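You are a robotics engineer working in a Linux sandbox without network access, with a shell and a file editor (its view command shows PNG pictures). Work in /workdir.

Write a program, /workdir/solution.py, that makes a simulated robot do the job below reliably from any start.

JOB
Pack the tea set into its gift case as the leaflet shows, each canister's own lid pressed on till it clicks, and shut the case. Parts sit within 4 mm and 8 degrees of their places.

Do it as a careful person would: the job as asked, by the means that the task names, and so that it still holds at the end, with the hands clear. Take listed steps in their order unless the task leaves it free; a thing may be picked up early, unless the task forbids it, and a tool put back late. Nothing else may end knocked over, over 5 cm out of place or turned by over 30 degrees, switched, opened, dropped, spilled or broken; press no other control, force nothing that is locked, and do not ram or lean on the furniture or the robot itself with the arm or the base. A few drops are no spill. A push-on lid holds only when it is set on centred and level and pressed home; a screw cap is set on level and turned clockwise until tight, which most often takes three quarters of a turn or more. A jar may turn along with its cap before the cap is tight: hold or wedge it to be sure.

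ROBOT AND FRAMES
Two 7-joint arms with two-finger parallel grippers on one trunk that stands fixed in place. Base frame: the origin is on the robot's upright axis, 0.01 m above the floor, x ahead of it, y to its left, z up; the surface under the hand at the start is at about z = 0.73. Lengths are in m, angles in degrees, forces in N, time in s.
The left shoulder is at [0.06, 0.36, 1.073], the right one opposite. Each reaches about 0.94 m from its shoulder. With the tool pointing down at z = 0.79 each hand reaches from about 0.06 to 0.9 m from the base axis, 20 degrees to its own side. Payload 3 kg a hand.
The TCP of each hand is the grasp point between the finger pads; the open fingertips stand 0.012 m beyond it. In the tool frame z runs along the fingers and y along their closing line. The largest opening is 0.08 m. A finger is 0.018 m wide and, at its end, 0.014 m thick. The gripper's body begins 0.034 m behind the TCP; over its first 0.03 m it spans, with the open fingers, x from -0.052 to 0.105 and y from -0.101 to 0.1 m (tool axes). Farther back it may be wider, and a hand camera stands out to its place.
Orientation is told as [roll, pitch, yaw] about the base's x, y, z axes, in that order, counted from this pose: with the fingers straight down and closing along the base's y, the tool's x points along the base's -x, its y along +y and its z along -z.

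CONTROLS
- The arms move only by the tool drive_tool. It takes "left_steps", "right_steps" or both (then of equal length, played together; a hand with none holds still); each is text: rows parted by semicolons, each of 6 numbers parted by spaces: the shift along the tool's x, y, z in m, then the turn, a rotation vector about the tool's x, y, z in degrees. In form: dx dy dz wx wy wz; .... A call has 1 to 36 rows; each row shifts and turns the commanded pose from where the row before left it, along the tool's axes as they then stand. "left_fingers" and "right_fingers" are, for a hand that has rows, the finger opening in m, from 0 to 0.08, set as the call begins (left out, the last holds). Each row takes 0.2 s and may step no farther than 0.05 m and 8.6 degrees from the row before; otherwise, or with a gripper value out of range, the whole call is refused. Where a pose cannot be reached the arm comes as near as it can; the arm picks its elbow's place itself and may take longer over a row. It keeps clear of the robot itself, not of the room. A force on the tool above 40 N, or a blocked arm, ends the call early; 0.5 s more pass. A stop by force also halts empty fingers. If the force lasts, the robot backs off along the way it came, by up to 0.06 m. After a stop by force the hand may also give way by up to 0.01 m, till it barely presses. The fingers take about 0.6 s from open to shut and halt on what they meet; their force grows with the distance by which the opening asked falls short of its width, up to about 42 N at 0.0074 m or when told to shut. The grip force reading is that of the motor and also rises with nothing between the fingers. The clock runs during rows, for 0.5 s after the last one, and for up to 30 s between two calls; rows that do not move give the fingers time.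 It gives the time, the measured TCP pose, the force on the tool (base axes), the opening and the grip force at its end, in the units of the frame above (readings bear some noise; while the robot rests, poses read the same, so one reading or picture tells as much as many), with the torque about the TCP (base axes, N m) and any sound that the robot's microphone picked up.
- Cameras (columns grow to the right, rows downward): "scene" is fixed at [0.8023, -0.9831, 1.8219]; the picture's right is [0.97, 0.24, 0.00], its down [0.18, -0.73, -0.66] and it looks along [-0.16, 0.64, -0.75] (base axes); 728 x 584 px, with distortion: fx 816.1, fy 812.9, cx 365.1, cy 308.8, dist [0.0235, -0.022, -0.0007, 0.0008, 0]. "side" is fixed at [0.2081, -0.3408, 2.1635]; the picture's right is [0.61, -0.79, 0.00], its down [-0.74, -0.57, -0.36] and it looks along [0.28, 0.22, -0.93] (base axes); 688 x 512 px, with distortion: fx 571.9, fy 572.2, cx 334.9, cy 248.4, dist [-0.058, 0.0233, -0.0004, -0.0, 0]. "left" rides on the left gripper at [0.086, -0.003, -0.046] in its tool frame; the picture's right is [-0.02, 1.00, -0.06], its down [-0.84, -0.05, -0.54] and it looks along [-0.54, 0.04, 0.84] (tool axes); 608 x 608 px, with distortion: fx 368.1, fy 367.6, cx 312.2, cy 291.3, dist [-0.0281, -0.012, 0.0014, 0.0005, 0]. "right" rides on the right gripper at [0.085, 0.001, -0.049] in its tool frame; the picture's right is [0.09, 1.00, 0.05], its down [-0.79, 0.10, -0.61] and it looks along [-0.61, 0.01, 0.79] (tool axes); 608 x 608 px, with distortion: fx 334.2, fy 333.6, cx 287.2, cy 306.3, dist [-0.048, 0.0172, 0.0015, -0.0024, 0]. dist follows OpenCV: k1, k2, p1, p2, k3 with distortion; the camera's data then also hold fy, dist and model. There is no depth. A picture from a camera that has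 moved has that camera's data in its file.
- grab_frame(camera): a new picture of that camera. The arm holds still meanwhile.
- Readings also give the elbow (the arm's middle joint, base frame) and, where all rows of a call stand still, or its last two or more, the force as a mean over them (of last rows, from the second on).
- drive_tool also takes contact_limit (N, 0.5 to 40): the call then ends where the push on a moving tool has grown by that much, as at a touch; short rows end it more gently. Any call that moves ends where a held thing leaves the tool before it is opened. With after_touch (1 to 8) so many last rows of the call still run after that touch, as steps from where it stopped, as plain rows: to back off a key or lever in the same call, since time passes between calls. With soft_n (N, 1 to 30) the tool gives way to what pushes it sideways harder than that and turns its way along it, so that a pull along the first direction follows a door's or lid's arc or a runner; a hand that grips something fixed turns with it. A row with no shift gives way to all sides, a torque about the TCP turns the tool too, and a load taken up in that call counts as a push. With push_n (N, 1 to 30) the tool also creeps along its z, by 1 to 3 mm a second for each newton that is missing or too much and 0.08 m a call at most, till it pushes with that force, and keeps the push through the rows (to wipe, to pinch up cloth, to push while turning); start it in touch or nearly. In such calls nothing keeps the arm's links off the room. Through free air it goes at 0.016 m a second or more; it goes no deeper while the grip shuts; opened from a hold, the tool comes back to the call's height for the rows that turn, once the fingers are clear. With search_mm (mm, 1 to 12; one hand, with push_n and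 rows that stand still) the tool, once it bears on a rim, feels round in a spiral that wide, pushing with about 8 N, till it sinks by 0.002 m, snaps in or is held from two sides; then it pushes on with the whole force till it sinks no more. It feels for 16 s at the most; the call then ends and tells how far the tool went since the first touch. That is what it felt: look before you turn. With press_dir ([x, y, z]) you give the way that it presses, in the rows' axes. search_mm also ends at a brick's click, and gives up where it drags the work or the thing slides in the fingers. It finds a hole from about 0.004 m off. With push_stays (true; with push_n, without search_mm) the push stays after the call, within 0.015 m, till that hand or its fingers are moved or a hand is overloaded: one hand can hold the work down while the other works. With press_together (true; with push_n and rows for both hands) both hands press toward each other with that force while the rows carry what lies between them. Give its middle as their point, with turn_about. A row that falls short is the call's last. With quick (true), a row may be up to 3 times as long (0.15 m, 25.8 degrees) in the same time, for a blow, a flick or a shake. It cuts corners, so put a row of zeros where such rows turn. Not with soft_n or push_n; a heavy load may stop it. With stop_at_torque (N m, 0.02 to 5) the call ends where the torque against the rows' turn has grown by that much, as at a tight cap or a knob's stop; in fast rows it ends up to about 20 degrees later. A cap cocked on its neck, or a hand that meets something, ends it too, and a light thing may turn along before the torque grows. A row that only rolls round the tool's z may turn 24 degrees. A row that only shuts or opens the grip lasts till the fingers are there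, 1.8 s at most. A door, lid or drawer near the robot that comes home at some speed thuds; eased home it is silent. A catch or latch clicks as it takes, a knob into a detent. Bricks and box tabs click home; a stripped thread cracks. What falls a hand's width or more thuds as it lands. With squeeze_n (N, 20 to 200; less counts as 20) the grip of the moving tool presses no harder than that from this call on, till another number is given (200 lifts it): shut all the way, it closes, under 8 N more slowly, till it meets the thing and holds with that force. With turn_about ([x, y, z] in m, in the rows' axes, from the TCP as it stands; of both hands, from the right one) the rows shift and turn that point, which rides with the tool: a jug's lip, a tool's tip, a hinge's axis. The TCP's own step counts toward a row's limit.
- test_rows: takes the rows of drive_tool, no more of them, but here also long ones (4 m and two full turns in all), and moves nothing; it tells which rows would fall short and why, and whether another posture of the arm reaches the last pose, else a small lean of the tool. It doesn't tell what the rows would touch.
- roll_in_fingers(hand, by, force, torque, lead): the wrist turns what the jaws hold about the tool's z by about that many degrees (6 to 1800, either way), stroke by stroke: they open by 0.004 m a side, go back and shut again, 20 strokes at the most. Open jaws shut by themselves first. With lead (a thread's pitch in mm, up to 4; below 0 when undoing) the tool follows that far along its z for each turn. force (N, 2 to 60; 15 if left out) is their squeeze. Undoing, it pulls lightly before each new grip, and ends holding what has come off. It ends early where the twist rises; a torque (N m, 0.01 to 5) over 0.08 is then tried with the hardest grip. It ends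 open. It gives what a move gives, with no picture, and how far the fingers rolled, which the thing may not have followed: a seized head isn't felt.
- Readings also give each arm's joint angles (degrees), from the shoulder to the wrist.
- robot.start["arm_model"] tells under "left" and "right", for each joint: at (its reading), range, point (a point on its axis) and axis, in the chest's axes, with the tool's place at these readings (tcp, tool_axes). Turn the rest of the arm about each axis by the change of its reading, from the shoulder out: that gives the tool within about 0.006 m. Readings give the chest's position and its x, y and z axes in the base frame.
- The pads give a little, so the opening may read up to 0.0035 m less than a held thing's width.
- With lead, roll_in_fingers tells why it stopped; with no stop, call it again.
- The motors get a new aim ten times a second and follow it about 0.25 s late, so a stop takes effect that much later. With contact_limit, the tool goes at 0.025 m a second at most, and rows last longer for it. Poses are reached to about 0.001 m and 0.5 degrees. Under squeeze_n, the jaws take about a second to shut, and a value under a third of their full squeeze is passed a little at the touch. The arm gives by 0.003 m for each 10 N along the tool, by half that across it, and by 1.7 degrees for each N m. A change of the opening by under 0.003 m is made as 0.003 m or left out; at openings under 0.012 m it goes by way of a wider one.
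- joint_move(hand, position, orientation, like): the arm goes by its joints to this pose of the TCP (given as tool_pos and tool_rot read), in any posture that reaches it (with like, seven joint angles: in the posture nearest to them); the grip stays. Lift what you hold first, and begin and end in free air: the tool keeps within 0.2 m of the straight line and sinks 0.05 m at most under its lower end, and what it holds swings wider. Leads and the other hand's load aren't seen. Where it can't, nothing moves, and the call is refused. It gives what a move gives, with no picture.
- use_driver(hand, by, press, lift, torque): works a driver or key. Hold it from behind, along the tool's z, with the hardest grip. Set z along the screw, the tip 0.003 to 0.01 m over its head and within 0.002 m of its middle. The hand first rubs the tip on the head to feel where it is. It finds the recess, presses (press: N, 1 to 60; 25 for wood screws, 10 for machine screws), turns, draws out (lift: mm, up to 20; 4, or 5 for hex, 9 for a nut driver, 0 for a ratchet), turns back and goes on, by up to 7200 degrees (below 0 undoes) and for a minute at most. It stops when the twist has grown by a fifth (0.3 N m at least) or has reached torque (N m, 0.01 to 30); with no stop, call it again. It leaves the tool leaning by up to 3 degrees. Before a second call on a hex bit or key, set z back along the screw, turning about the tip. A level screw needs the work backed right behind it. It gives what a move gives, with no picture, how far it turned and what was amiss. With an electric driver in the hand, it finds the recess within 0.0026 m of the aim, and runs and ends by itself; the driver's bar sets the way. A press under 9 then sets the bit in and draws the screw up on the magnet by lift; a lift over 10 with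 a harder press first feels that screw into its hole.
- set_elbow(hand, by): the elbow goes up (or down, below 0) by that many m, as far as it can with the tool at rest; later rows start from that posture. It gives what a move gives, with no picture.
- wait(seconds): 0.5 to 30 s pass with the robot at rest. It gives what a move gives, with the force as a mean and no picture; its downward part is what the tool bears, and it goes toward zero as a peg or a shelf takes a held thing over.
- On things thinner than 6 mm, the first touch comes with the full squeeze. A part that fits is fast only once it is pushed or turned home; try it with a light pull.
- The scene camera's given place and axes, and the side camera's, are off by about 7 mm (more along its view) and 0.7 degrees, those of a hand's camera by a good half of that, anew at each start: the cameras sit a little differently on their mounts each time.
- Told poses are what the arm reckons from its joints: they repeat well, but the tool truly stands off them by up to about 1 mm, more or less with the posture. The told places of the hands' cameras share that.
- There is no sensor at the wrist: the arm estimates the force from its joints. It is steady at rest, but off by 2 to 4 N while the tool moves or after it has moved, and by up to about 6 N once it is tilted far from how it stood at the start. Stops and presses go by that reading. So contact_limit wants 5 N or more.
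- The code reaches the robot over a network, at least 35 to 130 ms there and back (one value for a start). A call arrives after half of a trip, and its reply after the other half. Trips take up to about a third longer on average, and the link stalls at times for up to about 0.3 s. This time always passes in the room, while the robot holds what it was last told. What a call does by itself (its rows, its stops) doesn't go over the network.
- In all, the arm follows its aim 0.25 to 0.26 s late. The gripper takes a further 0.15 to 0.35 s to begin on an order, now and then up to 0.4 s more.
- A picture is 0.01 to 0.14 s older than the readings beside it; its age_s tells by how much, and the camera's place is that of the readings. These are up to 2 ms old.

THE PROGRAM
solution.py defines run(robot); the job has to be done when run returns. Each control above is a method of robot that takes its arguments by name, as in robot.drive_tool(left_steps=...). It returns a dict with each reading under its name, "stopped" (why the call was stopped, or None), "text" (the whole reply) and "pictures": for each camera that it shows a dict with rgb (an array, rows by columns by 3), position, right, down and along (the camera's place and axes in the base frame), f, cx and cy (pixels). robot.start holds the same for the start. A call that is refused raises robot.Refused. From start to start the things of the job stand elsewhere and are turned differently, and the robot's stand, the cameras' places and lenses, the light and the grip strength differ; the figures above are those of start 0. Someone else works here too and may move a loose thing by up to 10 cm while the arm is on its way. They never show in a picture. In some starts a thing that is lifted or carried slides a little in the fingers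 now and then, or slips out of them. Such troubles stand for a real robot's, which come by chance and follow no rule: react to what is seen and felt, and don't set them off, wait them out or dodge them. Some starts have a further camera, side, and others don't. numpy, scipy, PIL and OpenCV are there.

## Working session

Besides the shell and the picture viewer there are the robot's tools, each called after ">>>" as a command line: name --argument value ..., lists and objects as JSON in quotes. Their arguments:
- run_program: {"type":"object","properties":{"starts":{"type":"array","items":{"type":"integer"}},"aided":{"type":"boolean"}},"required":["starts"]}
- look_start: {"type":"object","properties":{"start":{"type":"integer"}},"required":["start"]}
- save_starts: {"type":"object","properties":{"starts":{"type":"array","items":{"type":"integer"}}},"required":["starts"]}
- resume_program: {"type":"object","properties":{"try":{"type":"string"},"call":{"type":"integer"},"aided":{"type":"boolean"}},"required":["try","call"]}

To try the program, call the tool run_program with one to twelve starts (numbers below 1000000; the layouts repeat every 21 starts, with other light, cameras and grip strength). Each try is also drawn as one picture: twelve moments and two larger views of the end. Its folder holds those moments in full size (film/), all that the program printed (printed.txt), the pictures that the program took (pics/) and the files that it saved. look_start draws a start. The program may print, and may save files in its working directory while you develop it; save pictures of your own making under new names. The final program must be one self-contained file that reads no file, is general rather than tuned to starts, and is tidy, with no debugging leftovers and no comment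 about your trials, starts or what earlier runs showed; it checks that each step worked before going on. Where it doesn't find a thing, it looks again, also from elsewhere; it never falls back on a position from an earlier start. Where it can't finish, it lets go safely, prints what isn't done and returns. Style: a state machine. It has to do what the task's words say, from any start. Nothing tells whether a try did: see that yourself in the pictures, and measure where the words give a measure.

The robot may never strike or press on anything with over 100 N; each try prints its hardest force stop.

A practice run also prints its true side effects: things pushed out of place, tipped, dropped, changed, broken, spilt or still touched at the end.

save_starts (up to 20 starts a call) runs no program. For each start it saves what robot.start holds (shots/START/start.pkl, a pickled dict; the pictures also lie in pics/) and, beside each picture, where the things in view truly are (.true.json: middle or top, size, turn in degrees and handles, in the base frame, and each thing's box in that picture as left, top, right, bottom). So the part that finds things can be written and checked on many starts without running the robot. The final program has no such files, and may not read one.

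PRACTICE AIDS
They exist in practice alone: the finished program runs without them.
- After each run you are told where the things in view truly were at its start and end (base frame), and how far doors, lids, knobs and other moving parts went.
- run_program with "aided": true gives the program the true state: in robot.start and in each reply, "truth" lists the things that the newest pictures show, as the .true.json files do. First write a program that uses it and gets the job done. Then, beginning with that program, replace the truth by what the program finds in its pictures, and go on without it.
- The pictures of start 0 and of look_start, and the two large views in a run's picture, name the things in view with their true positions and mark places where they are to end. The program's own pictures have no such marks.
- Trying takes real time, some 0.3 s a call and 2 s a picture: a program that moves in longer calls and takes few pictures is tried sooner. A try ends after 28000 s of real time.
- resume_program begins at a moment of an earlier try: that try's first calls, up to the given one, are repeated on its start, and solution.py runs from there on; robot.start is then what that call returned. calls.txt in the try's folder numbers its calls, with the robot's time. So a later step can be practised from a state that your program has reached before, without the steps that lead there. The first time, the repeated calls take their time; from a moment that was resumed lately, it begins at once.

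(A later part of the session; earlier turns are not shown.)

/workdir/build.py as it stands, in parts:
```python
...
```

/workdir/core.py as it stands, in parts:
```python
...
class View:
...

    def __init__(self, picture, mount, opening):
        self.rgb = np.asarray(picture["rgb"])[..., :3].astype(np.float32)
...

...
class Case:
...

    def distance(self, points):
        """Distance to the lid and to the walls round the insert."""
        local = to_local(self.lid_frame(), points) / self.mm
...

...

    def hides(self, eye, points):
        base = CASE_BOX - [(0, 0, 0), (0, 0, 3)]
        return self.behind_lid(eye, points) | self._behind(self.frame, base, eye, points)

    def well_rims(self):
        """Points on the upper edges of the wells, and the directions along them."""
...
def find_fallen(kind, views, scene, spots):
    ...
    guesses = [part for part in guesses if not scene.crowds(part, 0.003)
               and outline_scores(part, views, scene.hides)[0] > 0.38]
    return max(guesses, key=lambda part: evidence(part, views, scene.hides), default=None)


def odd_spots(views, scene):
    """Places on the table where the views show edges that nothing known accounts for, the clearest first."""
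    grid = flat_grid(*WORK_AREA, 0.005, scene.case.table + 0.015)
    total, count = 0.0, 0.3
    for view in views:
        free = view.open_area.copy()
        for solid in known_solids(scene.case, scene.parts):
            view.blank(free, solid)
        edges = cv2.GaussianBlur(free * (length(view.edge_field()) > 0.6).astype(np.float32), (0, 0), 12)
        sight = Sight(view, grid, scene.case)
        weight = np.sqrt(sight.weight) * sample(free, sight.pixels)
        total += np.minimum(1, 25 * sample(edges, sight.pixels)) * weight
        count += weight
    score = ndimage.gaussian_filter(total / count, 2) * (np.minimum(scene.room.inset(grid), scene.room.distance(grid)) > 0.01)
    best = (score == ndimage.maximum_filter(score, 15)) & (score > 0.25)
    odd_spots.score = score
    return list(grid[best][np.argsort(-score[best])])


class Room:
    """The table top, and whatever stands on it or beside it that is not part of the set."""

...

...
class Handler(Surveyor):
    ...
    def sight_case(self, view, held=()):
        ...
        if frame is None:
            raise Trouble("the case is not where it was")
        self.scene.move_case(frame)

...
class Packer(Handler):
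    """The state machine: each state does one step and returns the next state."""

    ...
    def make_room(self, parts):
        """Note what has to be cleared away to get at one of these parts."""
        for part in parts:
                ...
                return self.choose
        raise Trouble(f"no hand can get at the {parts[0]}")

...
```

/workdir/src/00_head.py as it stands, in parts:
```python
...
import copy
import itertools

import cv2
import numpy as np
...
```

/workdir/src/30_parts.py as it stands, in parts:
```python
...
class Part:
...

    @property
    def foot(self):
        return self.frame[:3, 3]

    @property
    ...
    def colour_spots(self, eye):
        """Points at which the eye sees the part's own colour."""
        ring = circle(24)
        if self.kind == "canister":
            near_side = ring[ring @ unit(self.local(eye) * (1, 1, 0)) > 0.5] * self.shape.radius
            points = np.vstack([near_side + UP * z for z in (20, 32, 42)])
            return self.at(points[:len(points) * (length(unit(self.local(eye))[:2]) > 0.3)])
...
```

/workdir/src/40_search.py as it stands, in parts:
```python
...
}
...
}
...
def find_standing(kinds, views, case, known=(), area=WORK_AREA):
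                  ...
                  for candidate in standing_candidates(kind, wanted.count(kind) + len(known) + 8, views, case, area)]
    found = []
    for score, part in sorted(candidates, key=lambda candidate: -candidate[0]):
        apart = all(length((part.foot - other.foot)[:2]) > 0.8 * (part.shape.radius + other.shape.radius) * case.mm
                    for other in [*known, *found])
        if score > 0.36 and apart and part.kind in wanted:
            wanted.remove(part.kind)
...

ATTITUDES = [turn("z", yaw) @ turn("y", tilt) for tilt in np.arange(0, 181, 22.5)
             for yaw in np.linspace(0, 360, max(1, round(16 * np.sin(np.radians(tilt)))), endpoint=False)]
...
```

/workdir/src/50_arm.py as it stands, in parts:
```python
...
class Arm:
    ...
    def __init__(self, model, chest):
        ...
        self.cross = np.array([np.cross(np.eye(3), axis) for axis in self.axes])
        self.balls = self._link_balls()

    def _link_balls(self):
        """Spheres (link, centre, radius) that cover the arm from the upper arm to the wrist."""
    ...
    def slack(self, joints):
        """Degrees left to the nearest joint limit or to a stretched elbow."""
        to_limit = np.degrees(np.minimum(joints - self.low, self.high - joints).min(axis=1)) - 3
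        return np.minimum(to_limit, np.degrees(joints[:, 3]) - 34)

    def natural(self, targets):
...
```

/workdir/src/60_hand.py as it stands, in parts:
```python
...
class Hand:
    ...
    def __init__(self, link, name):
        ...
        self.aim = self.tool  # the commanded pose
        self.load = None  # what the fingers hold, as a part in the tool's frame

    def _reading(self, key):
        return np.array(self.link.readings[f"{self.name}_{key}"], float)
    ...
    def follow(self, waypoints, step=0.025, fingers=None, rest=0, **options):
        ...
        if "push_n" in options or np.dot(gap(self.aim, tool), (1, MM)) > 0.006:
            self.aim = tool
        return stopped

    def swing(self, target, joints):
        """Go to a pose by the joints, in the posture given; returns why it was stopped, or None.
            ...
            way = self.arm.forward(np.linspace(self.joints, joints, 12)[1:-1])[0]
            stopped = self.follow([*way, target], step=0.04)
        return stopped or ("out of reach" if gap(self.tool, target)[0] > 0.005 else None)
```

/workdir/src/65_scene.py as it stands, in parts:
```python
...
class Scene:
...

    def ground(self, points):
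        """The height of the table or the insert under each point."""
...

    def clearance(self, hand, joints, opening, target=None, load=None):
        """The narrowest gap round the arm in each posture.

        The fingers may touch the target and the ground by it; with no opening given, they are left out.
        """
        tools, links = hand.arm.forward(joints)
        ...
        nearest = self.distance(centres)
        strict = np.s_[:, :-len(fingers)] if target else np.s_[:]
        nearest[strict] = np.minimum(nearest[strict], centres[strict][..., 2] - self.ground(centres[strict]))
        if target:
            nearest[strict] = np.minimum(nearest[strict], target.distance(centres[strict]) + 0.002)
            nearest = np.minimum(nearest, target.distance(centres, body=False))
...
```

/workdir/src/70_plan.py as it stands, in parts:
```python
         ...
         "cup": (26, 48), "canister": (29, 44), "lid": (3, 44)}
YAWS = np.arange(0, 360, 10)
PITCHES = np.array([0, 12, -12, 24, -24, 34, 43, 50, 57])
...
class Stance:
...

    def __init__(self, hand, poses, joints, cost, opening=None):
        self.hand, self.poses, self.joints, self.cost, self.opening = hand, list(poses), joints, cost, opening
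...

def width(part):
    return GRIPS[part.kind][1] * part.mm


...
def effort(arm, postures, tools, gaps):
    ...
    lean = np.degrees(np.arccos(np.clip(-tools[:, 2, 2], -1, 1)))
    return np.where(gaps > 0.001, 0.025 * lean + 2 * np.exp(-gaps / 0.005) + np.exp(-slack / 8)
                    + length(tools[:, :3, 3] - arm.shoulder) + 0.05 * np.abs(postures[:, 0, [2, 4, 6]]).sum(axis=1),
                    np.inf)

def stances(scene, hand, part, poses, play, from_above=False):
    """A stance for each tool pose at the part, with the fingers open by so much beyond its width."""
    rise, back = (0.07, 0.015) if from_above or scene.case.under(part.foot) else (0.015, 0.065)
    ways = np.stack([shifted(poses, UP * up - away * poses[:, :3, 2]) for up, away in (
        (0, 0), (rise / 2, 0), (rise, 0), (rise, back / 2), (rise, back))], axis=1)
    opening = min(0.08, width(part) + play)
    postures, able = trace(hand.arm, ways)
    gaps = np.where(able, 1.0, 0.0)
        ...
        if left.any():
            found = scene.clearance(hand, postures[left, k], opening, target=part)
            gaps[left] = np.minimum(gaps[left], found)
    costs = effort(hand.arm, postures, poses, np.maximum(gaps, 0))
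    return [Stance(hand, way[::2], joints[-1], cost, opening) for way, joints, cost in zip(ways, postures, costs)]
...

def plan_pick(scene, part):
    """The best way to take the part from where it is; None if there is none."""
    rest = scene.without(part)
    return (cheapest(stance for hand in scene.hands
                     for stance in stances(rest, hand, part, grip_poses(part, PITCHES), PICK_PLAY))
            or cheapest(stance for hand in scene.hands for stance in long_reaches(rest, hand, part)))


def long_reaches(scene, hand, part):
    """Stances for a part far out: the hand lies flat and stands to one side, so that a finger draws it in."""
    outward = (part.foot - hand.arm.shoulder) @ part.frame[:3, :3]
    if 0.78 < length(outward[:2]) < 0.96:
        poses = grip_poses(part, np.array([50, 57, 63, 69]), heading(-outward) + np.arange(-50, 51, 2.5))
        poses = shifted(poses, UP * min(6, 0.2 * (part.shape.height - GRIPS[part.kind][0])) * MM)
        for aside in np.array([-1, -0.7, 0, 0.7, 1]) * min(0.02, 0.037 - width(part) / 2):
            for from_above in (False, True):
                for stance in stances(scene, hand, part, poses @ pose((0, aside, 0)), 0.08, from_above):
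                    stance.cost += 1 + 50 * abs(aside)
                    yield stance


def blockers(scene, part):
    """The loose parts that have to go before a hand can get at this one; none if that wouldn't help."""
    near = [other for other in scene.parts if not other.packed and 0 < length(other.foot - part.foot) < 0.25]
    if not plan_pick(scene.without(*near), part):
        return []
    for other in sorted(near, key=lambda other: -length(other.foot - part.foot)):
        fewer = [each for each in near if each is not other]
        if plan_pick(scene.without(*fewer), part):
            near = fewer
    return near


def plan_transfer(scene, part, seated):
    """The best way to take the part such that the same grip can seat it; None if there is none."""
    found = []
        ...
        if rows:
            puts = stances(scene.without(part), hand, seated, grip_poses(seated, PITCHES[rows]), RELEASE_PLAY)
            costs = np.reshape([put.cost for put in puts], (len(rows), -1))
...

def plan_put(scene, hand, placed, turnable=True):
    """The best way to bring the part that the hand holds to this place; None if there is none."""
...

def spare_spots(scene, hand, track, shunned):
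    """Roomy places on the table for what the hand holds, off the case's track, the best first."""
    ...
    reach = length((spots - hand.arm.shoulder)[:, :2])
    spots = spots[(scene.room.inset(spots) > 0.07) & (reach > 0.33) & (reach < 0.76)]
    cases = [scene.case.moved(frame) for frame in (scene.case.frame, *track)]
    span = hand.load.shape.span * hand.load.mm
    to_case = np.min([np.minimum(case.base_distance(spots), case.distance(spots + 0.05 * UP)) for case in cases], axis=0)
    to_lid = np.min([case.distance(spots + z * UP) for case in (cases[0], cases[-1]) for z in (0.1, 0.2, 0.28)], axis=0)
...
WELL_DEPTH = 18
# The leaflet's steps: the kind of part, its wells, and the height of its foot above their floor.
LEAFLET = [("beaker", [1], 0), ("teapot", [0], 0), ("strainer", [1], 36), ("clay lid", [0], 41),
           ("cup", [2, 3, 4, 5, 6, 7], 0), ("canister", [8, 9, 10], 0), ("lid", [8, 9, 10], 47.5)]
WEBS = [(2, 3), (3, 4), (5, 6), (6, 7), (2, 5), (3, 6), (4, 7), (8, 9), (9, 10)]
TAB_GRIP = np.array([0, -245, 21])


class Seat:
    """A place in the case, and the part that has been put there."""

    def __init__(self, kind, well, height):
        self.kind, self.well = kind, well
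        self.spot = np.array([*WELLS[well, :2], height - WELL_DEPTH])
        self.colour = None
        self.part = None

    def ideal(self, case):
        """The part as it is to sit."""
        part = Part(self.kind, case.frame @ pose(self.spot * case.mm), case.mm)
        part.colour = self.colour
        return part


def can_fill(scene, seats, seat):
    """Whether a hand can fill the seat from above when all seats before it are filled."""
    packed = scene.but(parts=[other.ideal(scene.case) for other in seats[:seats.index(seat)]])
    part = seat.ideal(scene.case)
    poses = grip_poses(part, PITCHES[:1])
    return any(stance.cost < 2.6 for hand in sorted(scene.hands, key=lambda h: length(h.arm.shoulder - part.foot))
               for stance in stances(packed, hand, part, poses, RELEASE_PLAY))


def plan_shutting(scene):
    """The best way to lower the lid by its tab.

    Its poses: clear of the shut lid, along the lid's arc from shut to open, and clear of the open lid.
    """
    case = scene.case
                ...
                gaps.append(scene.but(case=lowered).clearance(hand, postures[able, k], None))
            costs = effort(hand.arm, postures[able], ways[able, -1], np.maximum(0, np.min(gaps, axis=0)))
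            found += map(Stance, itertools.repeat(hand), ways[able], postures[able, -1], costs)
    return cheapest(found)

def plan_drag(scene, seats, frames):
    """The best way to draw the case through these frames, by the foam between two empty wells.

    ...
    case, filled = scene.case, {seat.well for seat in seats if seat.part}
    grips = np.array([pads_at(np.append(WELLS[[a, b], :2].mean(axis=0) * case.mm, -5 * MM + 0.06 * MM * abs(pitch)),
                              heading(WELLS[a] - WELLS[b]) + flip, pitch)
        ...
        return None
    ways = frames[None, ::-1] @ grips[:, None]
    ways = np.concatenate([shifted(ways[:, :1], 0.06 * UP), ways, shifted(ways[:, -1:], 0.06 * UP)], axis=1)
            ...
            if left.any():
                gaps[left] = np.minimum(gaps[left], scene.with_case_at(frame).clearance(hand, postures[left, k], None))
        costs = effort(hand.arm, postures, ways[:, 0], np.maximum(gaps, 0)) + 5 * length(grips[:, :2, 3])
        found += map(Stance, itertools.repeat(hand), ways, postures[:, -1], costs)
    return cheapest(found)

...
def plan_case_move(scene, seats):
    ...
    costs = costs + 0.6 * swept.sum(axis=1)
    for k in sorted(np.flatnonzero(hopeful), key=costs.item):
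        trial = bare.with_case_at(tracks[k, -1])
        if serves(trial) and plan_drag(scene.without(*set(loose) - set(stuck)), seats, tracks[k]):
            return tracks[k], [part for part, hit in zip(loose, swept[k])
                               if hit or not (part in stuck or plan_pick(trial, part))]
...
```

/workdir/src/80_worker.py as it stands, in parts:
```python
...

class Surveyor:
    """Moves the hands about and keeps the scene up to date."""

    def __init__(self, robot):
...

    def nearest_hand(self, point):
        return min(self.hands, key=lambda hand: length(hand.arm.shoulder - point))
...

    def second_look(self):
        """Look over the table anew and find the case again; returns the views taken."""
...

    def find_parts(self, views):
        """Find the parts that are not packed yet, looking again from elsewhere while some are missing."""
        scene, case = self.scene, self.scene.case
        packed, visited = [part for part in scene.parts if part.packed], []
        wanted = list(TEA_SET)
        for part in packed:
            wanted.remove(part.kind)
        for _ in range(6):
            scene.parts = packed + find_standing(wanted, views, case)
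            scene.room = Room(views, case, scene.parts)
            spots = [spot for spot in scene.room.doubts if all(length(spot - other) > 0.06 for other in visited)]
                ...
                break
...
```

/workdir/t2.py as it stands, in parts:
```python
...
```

```bash
cd /workdir && python3 - <<'EOF'
import re
s=open('src/40_search.py').read()
a=s.index('def odd_spots'); b=s.index('class Room:')
s=s[:a]+'''def odd_spots(views, scene):
    """Places on the table where the views show edges that nothing known accounts for, the clearest first."""
    grid = flat_grid(*WORK_AREA, 0.004, scene.case.table + 0.015)
    on_table = scene.room.inset(grid) > 0.02
    total, count = 0.0, 0.3
    for view in views:
        free = view.open_area.copy()
        for solid in known_solids(scene.case, scene.parts):
            view.blank(free, solid)
        sight = Sight(view, grid, scene.case)
        weight = np.sqrt(sight.weight) * sample(cv2.erode(free, np.ones((5, 5))), sight.pixels) * on_table
        weight[weight > 0] *= ~scene.room.hides(view.eye, grid[weight > 0])
        total += weight * (sample(cv2.dilate(length(view.edge_field()), np.ones((4, 4))), sight.pixels) > 0.6)
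        count += weight
    score = ndimage.gaussian_filter(total / count, 4)
    best = (score == ndimage.maximum_filter(score, 17)) & (score > 0.1)
    odd_spots.score = score
    return list(grid[best][np.argsort(-score[best])])


'''+s[b:]
s=s.replace('''    def distance(self, points):
        """Distance to the things''','''    def hides(self, eye, points):
        return np.any([self.distance(points + t * (eye - points)) < 0.008 for t in np.linspace(0, 0.9, 12) ** 2], axis=0)

    def distance(self, points):
        """Distance to the things''')
open('src/40_search.py','w').write(s)
t=open('t2.py').read()
t=t.replace("[(x[:2],round(float(sco[tuple(((x[:2]-WORK_AREA[0])/.005).round().astype(int))]),2)) for x in sp]","[(*x[:2].round(3).tolist(),round(float(sco[tuple(((x[:2]-WORK_AREA[0])/.004).round().astype(int))]),2)) for x in sp[:7]]").replace("for v in C]\n","for v in C if p]\n").replace("sheet([np.vstack([np.hstack(ims),np.hstack(ov)])],1)","sheet(ims,3)")
open('t2.py','w').write(t)
EOF
python3 build.py core; sed -i 's/\[0\] > 0.38\]/[0] > 0.1]/' core.py; python3 t2.py | sed 's/np.float64//g'
```

```text
8 0.46773195266723633 [(0.694, 0.33, 0.73), (1.018, -0.094, 0.44), (0.806, -0.05, 0.44), (0.57, -0.186, 0.37), (0.806, 0.486, 0.34), (0.686, -0.114, 0.34), (0.786, 0.654, 0.33)]
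3.236778497695923 (array([0.7013, 0.3357, 0.7567]), (82.17341335213581), (-0.0003224900753888704), array([0.6795]), (133.44722610473633), (-45.326979618072514))
3.3387017250061035 (array([0.7014, 0.3356, 0.7575]), (80.84379938541939), (0.00019669597524707427), array([0.6818]), (123.58178298950196), (-29.119495162963858))
[([0.702, 0.334, 0.757], 81)]
[('black lid', array([ 0.7903, -0.34  ,  0.7341])), ('blue lid', array([ 0.6456, -0.4542,  0.7338]))]
9 0.5075933933258057 [(0.642, -0.446, 0.72), (0.786, -0.334, 0.65), (0.762, 0.002, 0.52), (1.014, -0.282, 0.47), (0.502, -0.078, 0.45), (0.894, 0.57, 0.32), (0.806, -0.47, 0.31)]
2.3444817066192627 (array([ 0.7946, -0.34  ,  0.7628]), (115.8261715603487), (0.0063450070676037695), array([0.232]), (-25.9794724369049), (-44.94538776397705))
2.011653423309326 (array([ 0.7905, -0.3397,  0.7417]), (179.82778232606543), (-0.0004863863385113909), array([0.6446]), (159.87693481445314), (68.20739517211916))
[([0.789, -0.34, 0.743], 180)]
[('black lid', array([0.5515, 0.2971, 0.7352])), ('blue lid', array([ 0.8807, -0.3493,  0.7348]))]
12 0.44864988327026367 [(0.874, -0.346, 0.67), (0.55, 0.294, 0.58), (0.79, -0.374, 0.35), (0.874, 0.214, 0.24), (0.93, 0.03, 0.23), (0.89, 0.334, 0.21), (0.758, -0.646, 0.21)]
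```

View /workdir/view/p.png

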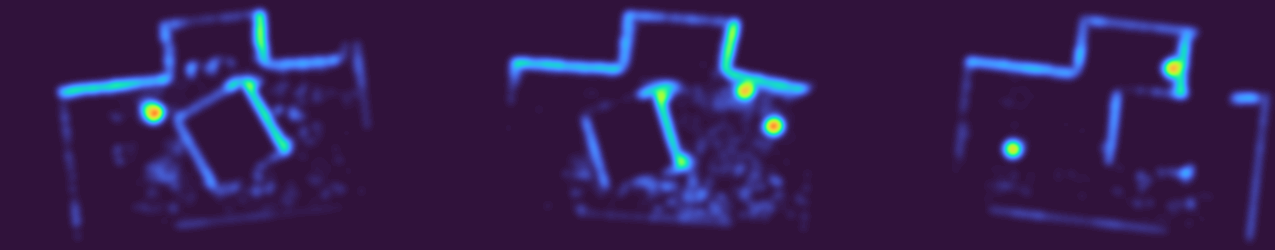

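```bash
cd /workdir && python3 - <<'EOF'
from ed import sub
# ---- arm
f='src/50_arm.py'
sub(f,'''        self.balls = self._link_balls()
''','''        self.balls = self._link_balls()
        self.shunned = []  # tool poses that have led to trouble
''')
sub(f,'''        """Degrees left to the nearest joint limit or to a stretched elbow."""
        to_limit = np.degrees(np.minimum(joints - self.low, self.high - joints).min(axis=1)) - 3
        return np.minimum(to_limit, np.degrees(joints[:, 3]) - 34)
''','''        """Degrees left to a joint limit, a stretched or folded elbow, or a folded wrist."""
        to_limit = np.degrees(np.minimum(joints - self.low, self.high - joints).min(axis=1)) - 3
        elbow, wrist = np.degrees(joints[:, [3, 5]]).T
        return np.min([to_limit, elbow - 34, 168 - elbow, wrist - 12], axis=0)
''')
# ---- hand
f='src/60_hand.py'
sub(f,'''        self.load = None  # what the fingers hold, as a part in the tool's frame
''','''        self.load = None  # what the fingers hold, as a part in the tool's frame
        self.load_width = 0.0
''')
sub(f,'''    @property
    def force(self):
        return self._reading("ft_force")
''','''    def feel_load(self):
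        """Raise Trouble if the fingers don't hold what they should."""
        if self.load and (abs(self.opening + 0.0015 - self.load_width) > 0.006 or self._reading("grasp_force") < 5):
            lost, self.load = self.load, None
            raise Trouble(f"the {lost} is not in the fingers")
''')
sub(f,'''            self.aim = tool
        return stopped
''','''            self.aim = tool
        self.feel_load()
        return stopped
''')
sub(f,'''            stopped = self.follow([*way, target], step=0.04)
''','''            stopped = self.follow([*way, target])
        self.feel_load()
''')
# ---- scene
f='src/65_scene.py'
sub(f,'''    def clearance(self, hand, joints, opening, target=None, load=None):
        """The narrowest gap round the arm in each posture.

        The fingers may touch the target and the ground by it; with no opening given, they are left out.
''','''    def clearance(self, hand, joints, opening, targets=None, load=None):
        """The narrowest gap round the arm in each posture.

        With a list of targets the fingers may touch these and the ground; with no opening they are left out.
''')
sub(f,'''np.s_[:, :-len(fingers)] if target else np.s_[:]''','''np.s_[:] if targets is None else np.s_[:, :-len(fingers)]''')
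sub(f,'''        if target:
''','''        for target in targets or ():
''')
sub(f,'''    def ground(self, points):''','''    def settle(self, part):
        """If the part rests on the table, put it at the table's height, and exactly upright if it stands."""
        if abs(part.lowest - self.case.table) < 0.004:
            if part.tilt < 7:
                part.frame = part.placed(part.middle, turn("z", heading(part.frame[:, 0]))).frame
            part.frame = shifted(part.frame, UP * (self.case.table - part.lowest))

    def ground(self, points):''')
# ---- plan
s=open('src/70_plan.py').read()
def rep(a,b,n=1):
    global s
    assert s.count(a)==n,(a,s.count(a)); s=s.replace(a,b)
def between_(a,b,new):
    global s
    i=s.index(a); j=s.index(b,i); s=s[:i]+new+s[j:]
rep('''YAWS = np.arange''','''# The heights at which a part is gripped when it has fallen over.
WAISTS = {"teapot": [22], "clay lid": [8], "beaker": [36, 18], "strainer": [22.5],
          "cup": [28, 17], "canister": [36, 20], "lid": [8]}
FALLEN = 30
YAWS = np.arange''')
rep('''def width(part):
    return GRIPS[part.kind][1] * part.mm
''','''def tip_height(tools):
    """The height of the lowest edge of the fingertips."""
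    return (tools[..., 2, 3] + (PAD_MIDDLE + PAD_HALF) * tools[..., 2, 2] - PAD_HALF * np.abs(tools[..., 2, 0])
            - 0.04 * np.abs(tools[..., 2, 1]))


def width(part):
    """The part's width where it is gripped."""
    if part.tilt > FALLEN:
        return 2 * part.shape.radius_at(np.mean(WAISTS[part.kind])) * part.mm
    return GRIPS[part.kind][1] * part.mm
''')
rep('''    return np.where(gaps > 0.001, 0.025 * lean + 2 * np.exp(-gaps / 0.005) + np.exp(-slack / 8)
''','''    shun = sum(3 * np.exp(-2 * (((tools - tool) * (1, 1, 1, 10)) ** 2).sum(axis=(1, 2))) for tool in arm.shunned)
    return np.where(gaps > 0.001, 0.025 * lean + 2 * np.exp(-gaps / 0.005) + np.exp(-slack / 8) + shun
''')
between_('def stances(','    ways = np.stack(','''def stances(scene, hand, poses, opening, targets=(), from_above=False):
    """A stance for each tool pose at which the fingers, so far open, are to take or leave a part."""
    rise, back = (0.07, 0.015) if from_above or scene.case.under(poses[0, :3, 3]) else (0.015, 0.065)
''')
rep('''    opening = min(0.08, width(part) + play)
''','''    opening = min(0.08, opening)
''')
rep('''            found = scene.clearance(hand, postures[left, k], opening, target=part)
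            gaps[left] = np.minimum(gaps[left], found)
''','''            gaps[left] = np.minimum(gaps[left], scene.clearance(hand, postures[left, k], opening, targets))
''')
between_('def plan_pick(','def long_reaches(','''def plan_pick(scene, part):
    """The best way to take the part from where it is; None if there is none."""
    for manner in [righting_grips] if part.tilt > FALLEN else [plain_grips, long_reaches]:
        best = cheapest(stance for hand in scene.hands for stance in manner(scene.without(part), hand, part))
        if best:
            return best
    return None


def plain_grips(scene, hand, part, pitches=PITCHES, play=PICK_PLAY):
    return stances(scene, hand, grip_poses(part, pitches), width(part) + play, [part])


def upright_pitch(axis):
    """The pitch of the tool at which a held part with this axis in the tool's frame is upright."""
    return np.degrees(np.arctan2(axis[0], -axis[2]))


def righting_grips(scene, hand, part):
    """Stances for a fallen part; they cost less the nearer to upright the hand can turn it afterwards."""
    axis = part.frame[:3, 2]
    yaws, rolls = (YAWS, [0]) if part.tilt > 170 else (heading(axis) + np.array([0, 180]), [0, 0.25, -0.25])
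    poses = []
    for waist, yaw, pitch, roll in itertools.product(WAISTS[part.kind], yaws, [-27, *PITCHES], rolls):
        tool = pose(part.at(UP * waist), spin(roll * axis)) @ pads_at(4 * MM * UP, yaw, pitch)
        lift = max(0.0, min(part.lowest, scene.ground(part.middle)) + 1.5 * MM - tip_height(tool))
        if lift < 3 * MM:
            poses.append(shifted(tool, lift * UP))
    for stance in stances(scene, hand, np.array(poses), width(part) + PICK_PLAY, [part]) if poses else ():
        pitch = upright_pitch(axis @ stance.poses[0][:3, :3])
        stance.cost += 0.1 * max(0, pitch - 66, -30 - pitch)
        yield stance


''')
rep('''stances(scene, hand, part, poses @ pose((0, aside, 0)), 0.08, from_above)''','''stances(scene, hand, poses @ pose((0, aside, 0)), 0.08, [part], from_above)''')
rep('''    found = []
    for hand in scene.hands:
        picks = stances(scene.without(part), hand, part, grip_poses(part, PITCHES[:5]), PICK_PLAY)
        picks = np.reshape(picks, (-1, len(YAWS)))
''','''    found = []
    for hand in scene.hands if part.tilt < 1 else ():
        picks = np.reshape(plain_grips(scene.without(part), hand, part, PITCHES[:5]), (-1, len(YAWS)))
''')
rep('''stances(scene.without(part), hand, seated, grip_poses(seated, PITCHES[rows]), RELEASE_PLAY)''','''plain_grips(scene.without(part), hand, seated, PITCHES[rows], RELEASE_PLAY)''')
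between_('def plan_put(','def spare_spots(','''def plan_insertion(scene, hand, seated):
    """The best way to bring the part that the hand holds to its seat; None if there is none."""
    frames = seated.frame[None] if seated.kind == "teapot" else turned_about_axis(seated.frame)
    return cheapest(stances(scene, hand, frames @ np.linalg.inv(hand.load.frame), hand.load_width + RELEASE_PLAY))


def plan_set_down(scene, hand, spot):
    """The best way to put the held part on the table, as near to upright as can be; None if there is none."""
    wanted = upright_pitch(hand.load.frame[:3, 2])
    for pitch in dict.fromkeys(np.clip(wanted, 34 - limit, limit) for limit in (70, 66, 63, 60, 57, 53, 46)):
        tool = tool_pose((0, 0, 0), 0, pitch)
        part = hand.load.moved(tool @ hand.load.frame)
        tool = shifted(tool, -np.append(part.middle[:2], min(part.lowest, tip_height(tool) - 1.5 * MM)))
        best = cheapest(stances(scene, hand, turned_about_axis(pose(spot)) @ tool, hand.load_width + PICK_PLAY))
        if best:
            return best
    return None


''')
rep('''(reach > 0.33) & (reach < 0.76)]''','''(reach > 0.33) & (reach < 0.76) & (spots[:, 0] > 0.28)]''')
rep('''    span = hand.load.shape.span * hand.load.mm
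''','''    on_its_side = abs(upright_pitch(hand.load.frame[:3, 2]) - 20) > 60
    span = (hand.load.shape.span + 15 * on_its_side) * hand.load.mm
''')
rep('''# The leaflet's steps: the kind of part, its wells, and the height of its foot above their floor.
LEAFLET = [("beaker", [1], 0), ("teapot", [0], 0), ("strainer", [1], 36), ("clay lid", [0], 41),
           ("cup", [2, 3, 4, 5, 6, 7], 0), ("canister", [8, 9, 10], 0), ("lid", [8, 9, 10], 47.5)]
WEBS = [(2, 3), (3, 4), (5, 6), (6, 7), (2, 5), (3, 6), (4, 7), (8, 9), (9, 10)]
''','''# The leaflet's steps; in each, the kinds of part, their wells, and the height of their foot above the floor there.
LEAFLET = [[("beaker", [1], 0), ("teapot", [0], 0)], [("strainer", [1], 36), ("clay lid", [0], 41)],
           [("cup", [2, 3, 4, 5, 6, 7], 0)], [("canister", [8, 9, 10], 0)], [("lid", [8, 9, 10], 47.5)]]
# Where the case can be pinched, between two wells or a well and the outside: x, y, the hand's yaw, the wells.
PINCHES = [(*WELLS[[a, b], :2].mean(axis=0), heading(WELLS[a] - WELLS[b]) + 90, {a, b})
           for a, b in [(2, 3), (3, 4), (5, 6), (6, 7), (2, 5), (3, 6), (4, 7), (8, 9), (9, 10)]]
PINCHES += [(140, WELLS[well, 1], 90, {well}) for well in (8, 9, 10)]
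''')
between_('class Seat:','def can_fill(','''class Seat:
    """A place in the case, and the part that has been put there."""

    def __init__(self, step, kind, well, height, below):
        self.step, self.kind, self.well, self.below = step, kind, well, below
        self.spot = np.array([*WELLS[well, :2], height - WELL_DEPTH])
        self.colour = None
        self.part = None
        self.checked = False

    def ideal(self, case):
        """The part as it is to sit: in the middle of its well, or of the part below it."""
        part = Part(self.kind, case.frame @ pose(self.spot * case.mm), case.mm)
        part.colour = self.colour
        if self.below and self.below.part:
            part.frame[:2, 3] = self.below.part.middle[:2]
        return part


def leaflet_seats():
    """The seats in the order in which they are filled."""
    seats = []
    for step, items in enumerate(LEAFLET):
        for kind, wells, height in items:
            seats += [Seat(step, kind, well, height, next((seat for seat in seats if seat.well == well), None))
                      for well in wells]
    return seats


''')
rep('''    poses = grip_poses(part, PITCHES[:1])
''','')
rep('''stances(packed, hand, part, poses, RELEASE_PLAY))''','''plain_grips(packed, hand, part, PITCHES[:1], RELEASE_PLAY))''')
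rep('''ways[able, -1], np.maximum(0, np.min(gaps, axis=0)))''','''ways[able, 0], np.maximum(0, np.min(gaps, axis=0)))
            costs += 0.025 * np.degrees(np.arccos(np.clip(-ways[able, -1, 2, 2], -1, 1)))''')
rep('''by the foam between two empty wells.''','''with a finger in an empty well.''')
between_('    grips = np.array([pads_at(np.append(WELLS','    ways = frames[None','''    grips = np.array([pads_at((x * case.mm, y * case.mm, (0.06 * pitch - 5) * MM), yaw + flip, pitch)
                      for x, y, yaw, wells in PINCHES if not filled & wells
                      for flip in (0, 180) for pitch in (0, 20, 35)])
''')
rep('''                gaps[left] = np.minimum(gaps[left], scene.with_case_at(frame).clearance(hand, postures[left, k], None))
''','''                found = scene.with_case_at(frame).clearance(hand, postures[left, k], PINCH_OPENING, [])
                gaps[left] = np.minimum(gaps[left], found)
''')
rep('''        found += map(Stance, itertools.repeat(hand), ways, postures[:, -1], costs)
''','''        found += [Stance(hand, *each, PINCH_OPENING) for each in zip(ways, postures[:, -1], costs)]
''')
rep('''            found += map(Stance, itertools.repeat(hand), ways[able], postures[able, -1], costs)
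''','''            found += [Stance(hand, *each, TAB_OPENING) for each in zip(ways[able], postures[able, -1], costs)]
''')
rep('''TAB_GRIP = np.array([0, -245, 21])
''','''TAB_GRIP = np.array([0, -245, 21])
PINCH_OPENING, TAB_OPENING = 0.04, 0.072
''')
rep('opening=None):','opening):')
rep('''    for k in sorted(np.flatnonzero(hopeful), key=costs.item):
        trial = bare.with_case_at(tracks[k, -1])
        if serves(trial) and plan_drag(scene.without(*set(loose) - set(stuck)), seats, tracks[k]):
''','''    trials = ((k, bare.with_case_at(tracks[k, -1])) for k in sorted(np.flatnonzero(hopeful), key=costs.item))
    for k, trial in itertools.islice((each for each in trials if serves(each[1])), 60):
        if plan_drag(scene.without(*set(loose) - set(stuck)), seats, tracks[k]):
''')
open('src/70_plan.py','w').write(s)

# ---- surveyor
s=open('src/80_worker.py').read()
rep('''    def nearest_hand(self, point):''','''    def look_round(self, hand, target, distance, facing):
        """Views of the target from both sides, from the front and from above."""
        views = []
        for yaw, farther, pitch in ((-90, 0, 0), (0, -0.04, 15), (90, 0, 0), (180, 0.1, 30)):
            views += self.look_at(hand, target, distance + farther + np.array([0, 0.06, 0.12, 0.2]), facing + yaw, pitch)
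        return views

    def look_closely(self, target):
        """Views of a place from several sides, by the hand that is nearer or else by both."""
        case, views = self.scene.case, []
        for hand in sorted(self.hands, key=lambda hand: length(hand.arm.shoulder - target)):
            if len(views) < 3:
                facing = case.yaw + 90 if case.under(target) else heading(target - hand.arm.shoulder)
                views += self.look_round(hand, target, 0.2, facing)
        return views

    def nearest_hand(self, point):''')
between_('    def second_look(','    def find_parts(','''    def locate_case(self, views, held=()):
        """Fit the case to the views, where it was or else anywhere; returns whether they show it."""
        scene = self.scene

        def fit_from(guess):
            trial = scene.with_case_at(guess.frame)
            return refit_case(trial.case, views, trial.but(parts=[*trial.parts, *held]).parts_hide)

        frame = fit_from(scene.case)
        if frame is None:
            guess = find_case(views, scene.case.state[2], scene.case.state[4:])
            frame = guess and fit_from(guess)
        if frame is not None:
            scene.move_case(frame)
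        return frame is not None

    def second_look(self):
        """Look over the table anew and find the case again; returns the views taken."""
        views = []
        for swivel in (0, -30, 30):
            views += self.overview(swivel)
            if self.locate_case(views):
                return views
        raise Trouble("the open case is nowhere to be seen")

    def study_case(self, views, distance):
        """Add views of the case from all sides, and fit the case and the cameras' mounts to them all."""
        scene = self.scene
        for hand in sorted(self.hands, key=lambda hand: -gap(hand.tool, hand.rest_pose)[0]):
            views = views + self.look_round(hand, scene.case.at(CASE_SIGHT), distance, scene.case.yaw + 90)
        if not self.locate_case(views):
            raise Trouble("the wells of the case don't show as they should")
        case = copy.copy(scene.case)
        if sum(part.packed for part in scene.parts) < 8:
            calibrate(case, views, scene.parts_hide)
        case.lid_angle = measure_lid(case, views, case.lid_angle + np.arange(-3, 3, 0.2))
        scene.move_case(case.frame)
        scene.case = case
        for part in scene.parts:
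            part.mm = case.mm
        return views

''')
s=s[:s.index('    def find_parts(')]+'''    def find_parts(self, views):
        """Find the parts and map the room, looking again from elsewhere while some are missing."""
        scene, case, visited = self.scene, self.scene.case, []
        for _ in range(5):
            scene.parts = find_standing(TEA_SET, views, case)
            scene.room = Room(views, case, scene.parts)
            spots = [spot for spot in scene.room.doubts if all(length(spot - other) > 0.06 for other in visited)]
            if not lacking(scene.parts):
                return
            for spot in spots[:2]:
                visited.append(spot)
                hand = self.nearest_hand(spot)
                for aside in (-70, 70):
                    views += self.look_at(hand, spot, (0.25, 0.35, 0.45), heading(spot - hand.arm.shoulder) + aside)
        self.search(views)
        scene.room = Room(views, case, scene.parts)

    def search(self, views):
        """Look closely wherever a missing part might stand or lie, till none is missing."""
        scene, visited = self.scene, []
        while lacking(scene.parts):
            case, odd = scene.case, odd_spots(views, scene)
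            spots = [part.middle for part in find_standing(lacking(scene.parts), views, case, scene.parts)]
            spots += [*odd[:1], case.at(CASE_SIGHT), *odd[1:3], *Room(views, case, scene.parts).doubts[:5], *odd[3:]]
            spots = [spot for spot in spots if all(length(spot - other) > 0.03 for other in visited)]
            if not spots or len(visited) > 14:
                raise Trouble(f"a {lacking(scene.parts)[0]} is nowhere to be seen")
            close = self.look_closely(spots[0])
            views += close
            if case.under(spots[0]):
                tiles = case.at(np.vstack([flat_grid((-138, -95), (140, 100), 46, z).reshape(-1, 3) for z in (14, 46)]))
            else:
                tiles = [np.append(spots[0][:2], case.table + 0.02)]
            if not self.identify(close, tiles):
                visited.append(spots[0])

    def identify(self, views, spots):
        """Add to the scene the missing part that the views show near one of the spots; returns it, or None."""
        scene = self.scene
        parts = [find_fallen(kind, views, scene, spots) for kind in dict.fromkeys(lacking(scene.parts))]
        part = max(filter(None, parts), key=lambda part: evidence(part, views, scene.hides), default=None)
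        if part:
            scene.settle(part)
            scene.parts.append(part)
        return part
'''
rep('''

class Surveyor:''','''CASE_SIGHT = (0, -20, 0)


def lacking(parts):
    """The kinds of the set's parts that are not among these."""
    return list((Counter(TEA_SET) - Counter(part.kind for part in parts)).elements())


class Surveyor:''')
open('src/80_worker.py','w').write(s)
sub('src/00_head.py','import itertools\n','import itertools\nfrom collections import Counter\n')
sub('src/30_parts.py','''        ring = circle(24)
        if self.kind''','''        ring = circle(24)
        if self.tilt > 20:
            return self.middle + ring * 5 * MM
        if self.kind''')
sub('src/40_search.py','''ATTITUDES = [''','''def still_shows(part, views, hidden):
    """Whether the part is where it was, as far as the views tell."""
    showing, trial = best_views(part, views, hidden), part.moved(part.frame)
    fit_outline(trial, showing, hidden, [0.001, 0.001, 0.0005, 0, 0, 0], reaches=(2, 1.5))
    return not showing or outline_scores(trial, showing, hidden)[0] > 0.33


ATTITUDES = [''')
EOF
cat > src/85_handler.py <<'EOF'
# ---------------------------------------------------------------- handling

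GRIP_FORCE = 30
TOUCH = 7


class Handler(Surveyor):
    """The single actions on the parts and on the case; each raises Trouble if it did not work."""

    def __init__(self, robot):
        super().__init__(robot)
        self.stance = None  # of the action under way
        self.at_work = False  # whether its hand is on the stance's way in or out

    def begin(self, stance):
        """Bring the hand to the outer pose of the stance, in the posture that was planned."""
        self.stance, hand = stance, stance.hand
        self.travel(hand, stance.poses[-1], stance.joints)
        planned, reached = hand.arm.spheres(hand.arm.forward(np.array([stance.joints, hand.joints]))[1])[0]
        if length(planned - reached).max() > 0.03:
            raise Trouble(f"the {hand.name} arm did not take the posture that was planned")
        self.at_work = True
        return hand

    def end(self):
        self.stance, self.at_work = None, False

    def back_out(self):
        """Break off the action under way, and shun its stance from now on."""
        stance, at_work = self.stance, self.at_work
        self.end()
        if stance:
            hand = stance.hand
            hand.arm.shunned.append(stance.poses[0])
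            if at_work:
                if not hand.load:
                    hand.follow([], fingers=stance.opening, rest=2)
                way = [shifted(hand.aim, UP * np.clip((stance.poses[-1] - hand.aim)[2, 3], 0, 0.02)), stance.poses[-1]]
                hand.follow(way, step=0.015)

    def approach(self, hand, poses, opening):
        stopped = hand.follow(poses, step=0.005, fingers=opening, contact_limit=TOUCH + 2)
        if gap(hand.tool, poses[-1])[0] > 0.003:
            raise Trouble(f"the {hand.name} hand did not get to its grip: {stopped or 'out of reach'}")

    def sight(self, part, view):
        """The resting part as a close view shows it."""
        seen, hidden = part.moved(part.frame), self.scene.without(part).hides
        self.scene.settle(seen)
        slide_to_outline(seen, [view], hidden, np.eye(3), 0.006, 0.001)
        swivel = 3 * (part.kind == "teapot" or 10 < part.tilt < 170)
        if fit_outline(seen, [view], hidden, [0.002, 0.002, 0.0004, 0, 0, swivel]) < 0.33:
            raise Trouble(f"the {part} is not where it was")
        return seen

    def sight_case(self, view, held=()):
        before = self.scene.case.frame
        if not self.locate_case([view], held) or np.dot(gap(before, self.scene.case.frame), (1, 0.002)) > 0.012:
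            raise Trouble("the case is not where it was")

    def sight_load(self, hand, view):
        """See how far the part has slid down in the fingers; returns it as it stands in the room."""
        part = hand.load.moved(view.tool @ hand.load.frame)
        drops = np.arange(-2, 14)[:, None] * -MM * UP
        seen = part.moved(shifted(part.frame, drops[outline_scores(part, [view], nothing_hides, drops, 2).argmax()]))
        if fit_outline(seen, [view], nothing_hides, [0.001, 0.001, 0.002, 2, 2, 0], reaches=(6, 3, 2)) < 0.25:
            raise Trouble(f"the {part} has shifted in the fingers")
        slide = (seen.middle - part.middle)[2]
        if slide < -0.002:
            part.frame = shifted(part.frame, slide * UP)
            hand.load.frame = np.linalg.inv(view.tool) @ part.frame
        return part

    def pick(self, part, stance):
        hand, planned = self.begin(stance), part.middle
        part.frame = self.sight(part, hand.look()).frame
        poses = shifted(stance.poses, part.middle - planned)
        above = 2 * part.middle[2] - part.lowest + 0.009 - tip_height(poses[1])
        share = np.clip(above / (poses[2] - poses[1])[2, 3], 0, 1)
        self.approach(hand, [poses[2], poses[1] + share * (poses[2] - poses[1])], stance.opening)
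        if length(self.sight(part, hand.look()).middle - part.middle) > 0.003:
            raise Trouble(f"the {part} has moved")
        self.approach(hand, poses[1::-1], stance.opening)
        hand.follow([], fingers=0, rest=1, squeeze_n=GRIP_FORCE)
        self.scene.parts.remove(part)
        hand.load, hand.load_width = part.moved(np.linalg.inv(hand.tool) @ part.frame), width(part)
        hand.load.frame[1, 3] -= hand.load.middle[1]
        hand.feel_load()
        stopped = hand.follow(poses[1:], step=0.015)
        if stopped:
            raise Trouble(f"the {part} could not be lifted: {stopped}")
        self.end()

    def lower(self, hand, target, beyond):
        """Lower the load to the target, or till it touches; returns how far above the target it has stopped."""
        hand.follow([shifted(target, 0.027 * UP), shifted(target, -beyond * UP)], step=0.0025, contact_limit=TOUCH)
        return (hand.tool - target)[2, 3]

    def let_go(self, hand, stance):
        """Open the fingers and draw back; returns the part as it was left."""
        part, hand.load = hand.load.moved(hand.tool @ hand.load.frame), None
        self.scene.parts.append(part)
        hand.follow([], fingers=stance.opening, rest=2)
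        hand.follow(shifted(stance.poses[1:], np.maximum((hand.aim - stance.poses[0])[:3, 3], (-1, -1, 0))), step=0.02)
        self.end()
        return part

    def set_down(self, stance):
        """Put the load on the table; returns the part as it has come to rest."""
        hand, scene = self.begin(stance), self.scene
        planned = stance.poses[0] @ hand.load.frame
        upright = planned[2, 2] > 0.998
        hand.follow([shifted(stance.poses[0], 0.027 * UP)], step=0.015)
        self.lower(hand, stance.poses[0], 0.0015 if upright else 0)
        part = self.let_go(hand, stance)
        part.frame = planned
        if upright:
            part.frame = self.sight(part, hand.look()).frame
            return part
        views = self.look_closely(part.middle)
        scene.parts.remove(part)
        found = self.identify(views, [np.append(part.middle[:2], scene.case.table + 0.02)])
        if not found or found.kind != part.kind:
            raise Trouble(f"the {part} has rolled away")
        found.colour = part.colour
        return found

    def line_up(self, hand, seat):
        """Look at the held part and at its seat; returns the tool pose in which it is seated."""
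        view = hand.look()
        part = self.sight_load(hand, view)
        if seat.below:
            below = seat.below.part
            hidden = self.scene.but(parts=[*self.scene.without(below).parts, part]).hides
            if fit_outline(below, [view], hidden, [0.001, 0.001, 0.0003, 0, 0, 0]) < 0.25:
                seat.below.checked = False
                raise Trouble(f"the {below} is not where it was")
        else:
            self.sight_case(view, [part])
        goal = seat.ideal(self.scene.case).frame
        if part.kind != "teapot":
            goal[:3, :3] = turn("z", heading(part.frame[:, 0]))
        return goal @ np.linalg.inv(hand.load.frame)

    def insert(self, stance, seat):
        hand = self.begin(stance)
        target = self.line_up(hand, seat)
        hand.follow([shifted(target, 0.07 * UP), shifted(target, 0.032 * UP)], step=0.015)
        target = self.line_up(hand, seat)
        if self.lower(hand, target, 0.003) > 0.0055:
            hand.follow([], rest=3, push_n=10, search_mm=4, press_dir=(-UP @ hand.tool[:3, :3]).tolist())
        if (hand.tool - target)[2, 3] > 0.009:
            raise Trouble(f"the {hand.load} did not go into its seat")
        seat.part = self.let_go(hand, stance)
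        seat.part.frame, seat.part.packed, seat.checked = seat.ideal(self.scene.case).frame, True, False

    def press_lid(self, stance, lid):
        """Press the lid home with the shut fingertips; returns whether it has clicked and stayed on."""
        hand, axes = stance.hand, stance.poses[0][:3, :3]
        edge = -PAD_HALF * np.sign(axes[2, 0]) * (abs(axes[2, 0]) > 0.05)
        touching = pose(lid.at(UP * lid.shape.height) - axes @ (edge, 0, PAD_MIDDLE + PAD_HALF), axes)
        clear, above = hand.aim, shifted(touching, 0.018 * UP)
        hand.follow([shifted(touching, 0.05 * UP), above], step=0.015, fingers=0)
        for force in (26, 30):
            hand.follow([shifted(touching, -0.002 * UP)], step=0.003, contact_limit=TOUCH)
            hand.follow([], rest=force // 3, push_n=force, press_dir=(-UP @ axes).tolist())
            hand.follow([above], step=0.01)
            if self.clicked():
                break
        hand.follow([clear], fingers=stance.opening)
        return self.clicked()

    def clicked(self):
        """Whether a lid has been heard to snap on, and not to come off after that."""
        sounds = self.link.sounds
        return max(sounds.rfind("snap"), sounds.rfind("click")) > sounds.rfind("pop")

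    def haul(self, stance, squeeze):
        """Take hold of the case or its lid and lead it through the stance's poses; returns why that failed, or None.

        The fingers are open again afterwards.
        """
        hand, before = self.begin(stance), self.scene.case.frame
        if stance.opening == PINCH_OPENING:
            self.sight_case(hand.look())
        poses = self.scene.case.frame @ np.linalg.inv(before) @ np.array(stance.poses[::-1])
        hand.follow([], fingers=stance.opening, rest=1)
        self.approach(hand, poses[:2], stance.opening)
        hand.follow([], fingers=0, rest=1, squeeze_n=squeeze)
        if not 0.004 < stance.opening - hand.opening < 0.03:
            raise Trouble("the fingers got no hold of the case")
        self.at_work, gripped = False, hand.tool
        stopped = hand.follow(poses[2:-2], step=0.011) or hand.follow(poses[-2:-1], step=0.005)
        motion = hand.tool @ np.linalg.inv(gripped)
        hand.follow([], fingers=stance.opening, rest=2)
        hand.follow([shifted(hand.aim, (poses[-1] - poses[-2])[:3, 3])], step=0.015)
        return stopped, motion

    def drag_case(self, stance):
        stopped, motion = self.haul(stance, 200)
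        self.scene.move_case(motion @ self.scene.case.frame)
        if stopped:
            raise Trouble(f"the case did not slide: {stopped}")
        self.end()

    def lower_lid(self, stance):
        """Shut the case by the tab of its lid, and look how far open it is after that."""
        self.haul(stance, 20)
        self.end()
        case = self.scene.case
        views = [view for aside in (-50, 50) for view in
                 self.look_at(stance.hand, case.at((0, -110, 30)), (0.25, 0.32, 0.4), case.yaw + 90 + aside)]
        case.lid_angle = measure_lid(case, views, np.arange(0, case.lid_angle + 3, 0.4))
EOF
cat > src/90_packer.py <<'EOF'
# ---------------------------------------------------------------- the job

SEATED = 0.0033, 6.5  # how far a part may be seen off its place, and how far turned
PATIENCE = 30


class Packer(Handler):
    """The state machine: each state does one step and returns the next state."""

    def __init__(self, robot):
        super().__init__(robot)
        self.seats = leaflet_seats()
        self.track = ()  # frames through which the case is to be drawn
        self.in_the_way = []  # parts to be set aside first
        self.wanted = []  # parts for which room is being made
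        self.handled = None  # the part on the table that was last gone for or set down
        self.surveyed = self.case_known = self.in_doubt = self.is_shut = False
        self.setbacks, self.most_packed, self.last_trouble = 0, 0, "there is no way to get on"

    def run(self):
        state = self.survey
        while state:
            try:
                state = state()
            except (Trouble, ValueError, self.link.robot.Refused) as trouble:
                self.setbacks, self.last_trouble = self.setbacks + 3, trouble
                state = None if state == self.finish else self.recover
            if state and self.setbacks > PATIENCE:
                state = self.finish
        if not self.is_shut:
            left = [" ".join(filter(None, (seat.colour, seat.kind))) for seat in self.seats if not seat.part]
            print(f"Not done: {self.last_trouble}. Not packed: {', '.join(left) or 'nothing'}. The case is not shut.")

    def loaded_hand(self):
        return next((hand for hand in self.hands if hand.load), None)

    def seat_for(self, part):
        """The first empty seat for a part of this kind and colour."""
        return next(seat for seat in self.seats
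                    if not seat.part and (seat.kind, seat.colour) == (part.kind, part.colour))

    def unpack(self, seat):
        """Count the seat's part as loose again, to be taken out of the case."""
        seat.part.packed = False
        self.in_the_way.append(seat.part)
        seat.part, seat.checked = None, False

    def colour_seats(self, views):
        """Read from the floors of the wells which colour goes where."""
        case = self.scene.case
        for kind, typical in FLOOR_TINTS.items():
            seats = [seat for seat in self.seats if seat.kind == kind]
            tints = [tint(lambda eye: case.at(seat.spot + 8 * circle(12)),
                          [view for view in views if unit(view.eye - case.at(seat.spot))[2] > 0.85], case.behind_lid)
                     for seat in seats]
            for seat, colour in zip(seats, name_colours(tints, list(typical) * (len(seats) // len(typical)), typical)):
                seat.colour = colour
        for seat in self.seats:
            if seat.below:
                seat.colour = seat.below.colour

    def colour_parts(self, views):
        """Share the colours that are left among the parts that have none yet."""
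        for kind, typical in PART_TINTS.items():
            parts = [part for part in self.scene.parts if part.kind == kind]
            names = Counter(seat.colour for seat in self.seats if seat.kind == kind)
            names -= Counter(part.colour for part in parts)
            parts = [part for part in parts if not part.colour]
            tints = [tint(part.colour_spots, views, self.scene.without(part).hides) for part in parts]
            for part, colour in zip(parts, name_colours(tints, list(names.elements()), typical)):
                part.colour = colour

    def make_room(self, parts):
        """Note what has to be cleared away to get at one of these parts."""
        for part in parts:
            others = [other for other in blockers(self.scene, part) if other not in self.in_the_way]
            if others:
                self.in_the_way += others
                self.wanted.append(part)
                return self.choose
        raise Trouble(f"no hand can get at the {parts[0]}")

    # The states.

    def survey(self):
        views = self.first_look()
        self.colour_seats(views)
        self.find_parts(views)
        self.colour_parts(views)
        self.surveyed = True
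        return self.plan_room

    def plan_room(self):
        """Decide whether the case has to be moved, and what has to make way."""
        lidless = [seat.below for seat in self.seats if seat.kind == "lid" and not seat.part]
        spare = lidless[-1] if lidless and all(seat.part for seat in lidless) else None
        seats, scene = [copy.copy(seat) for seat in self.seats], self.scene
        if spare:  # a finger needs an empty well to draw the case by
            seats[self.seats.index(spare)].part, scene = None, scene.without(spare.part)
        self.track, in_the_way = lidless and plan_case_move(scene, seats) or ((), [])
        self.in_the_way, self.wanted = [part for part in scene.parts if not part.packed and (
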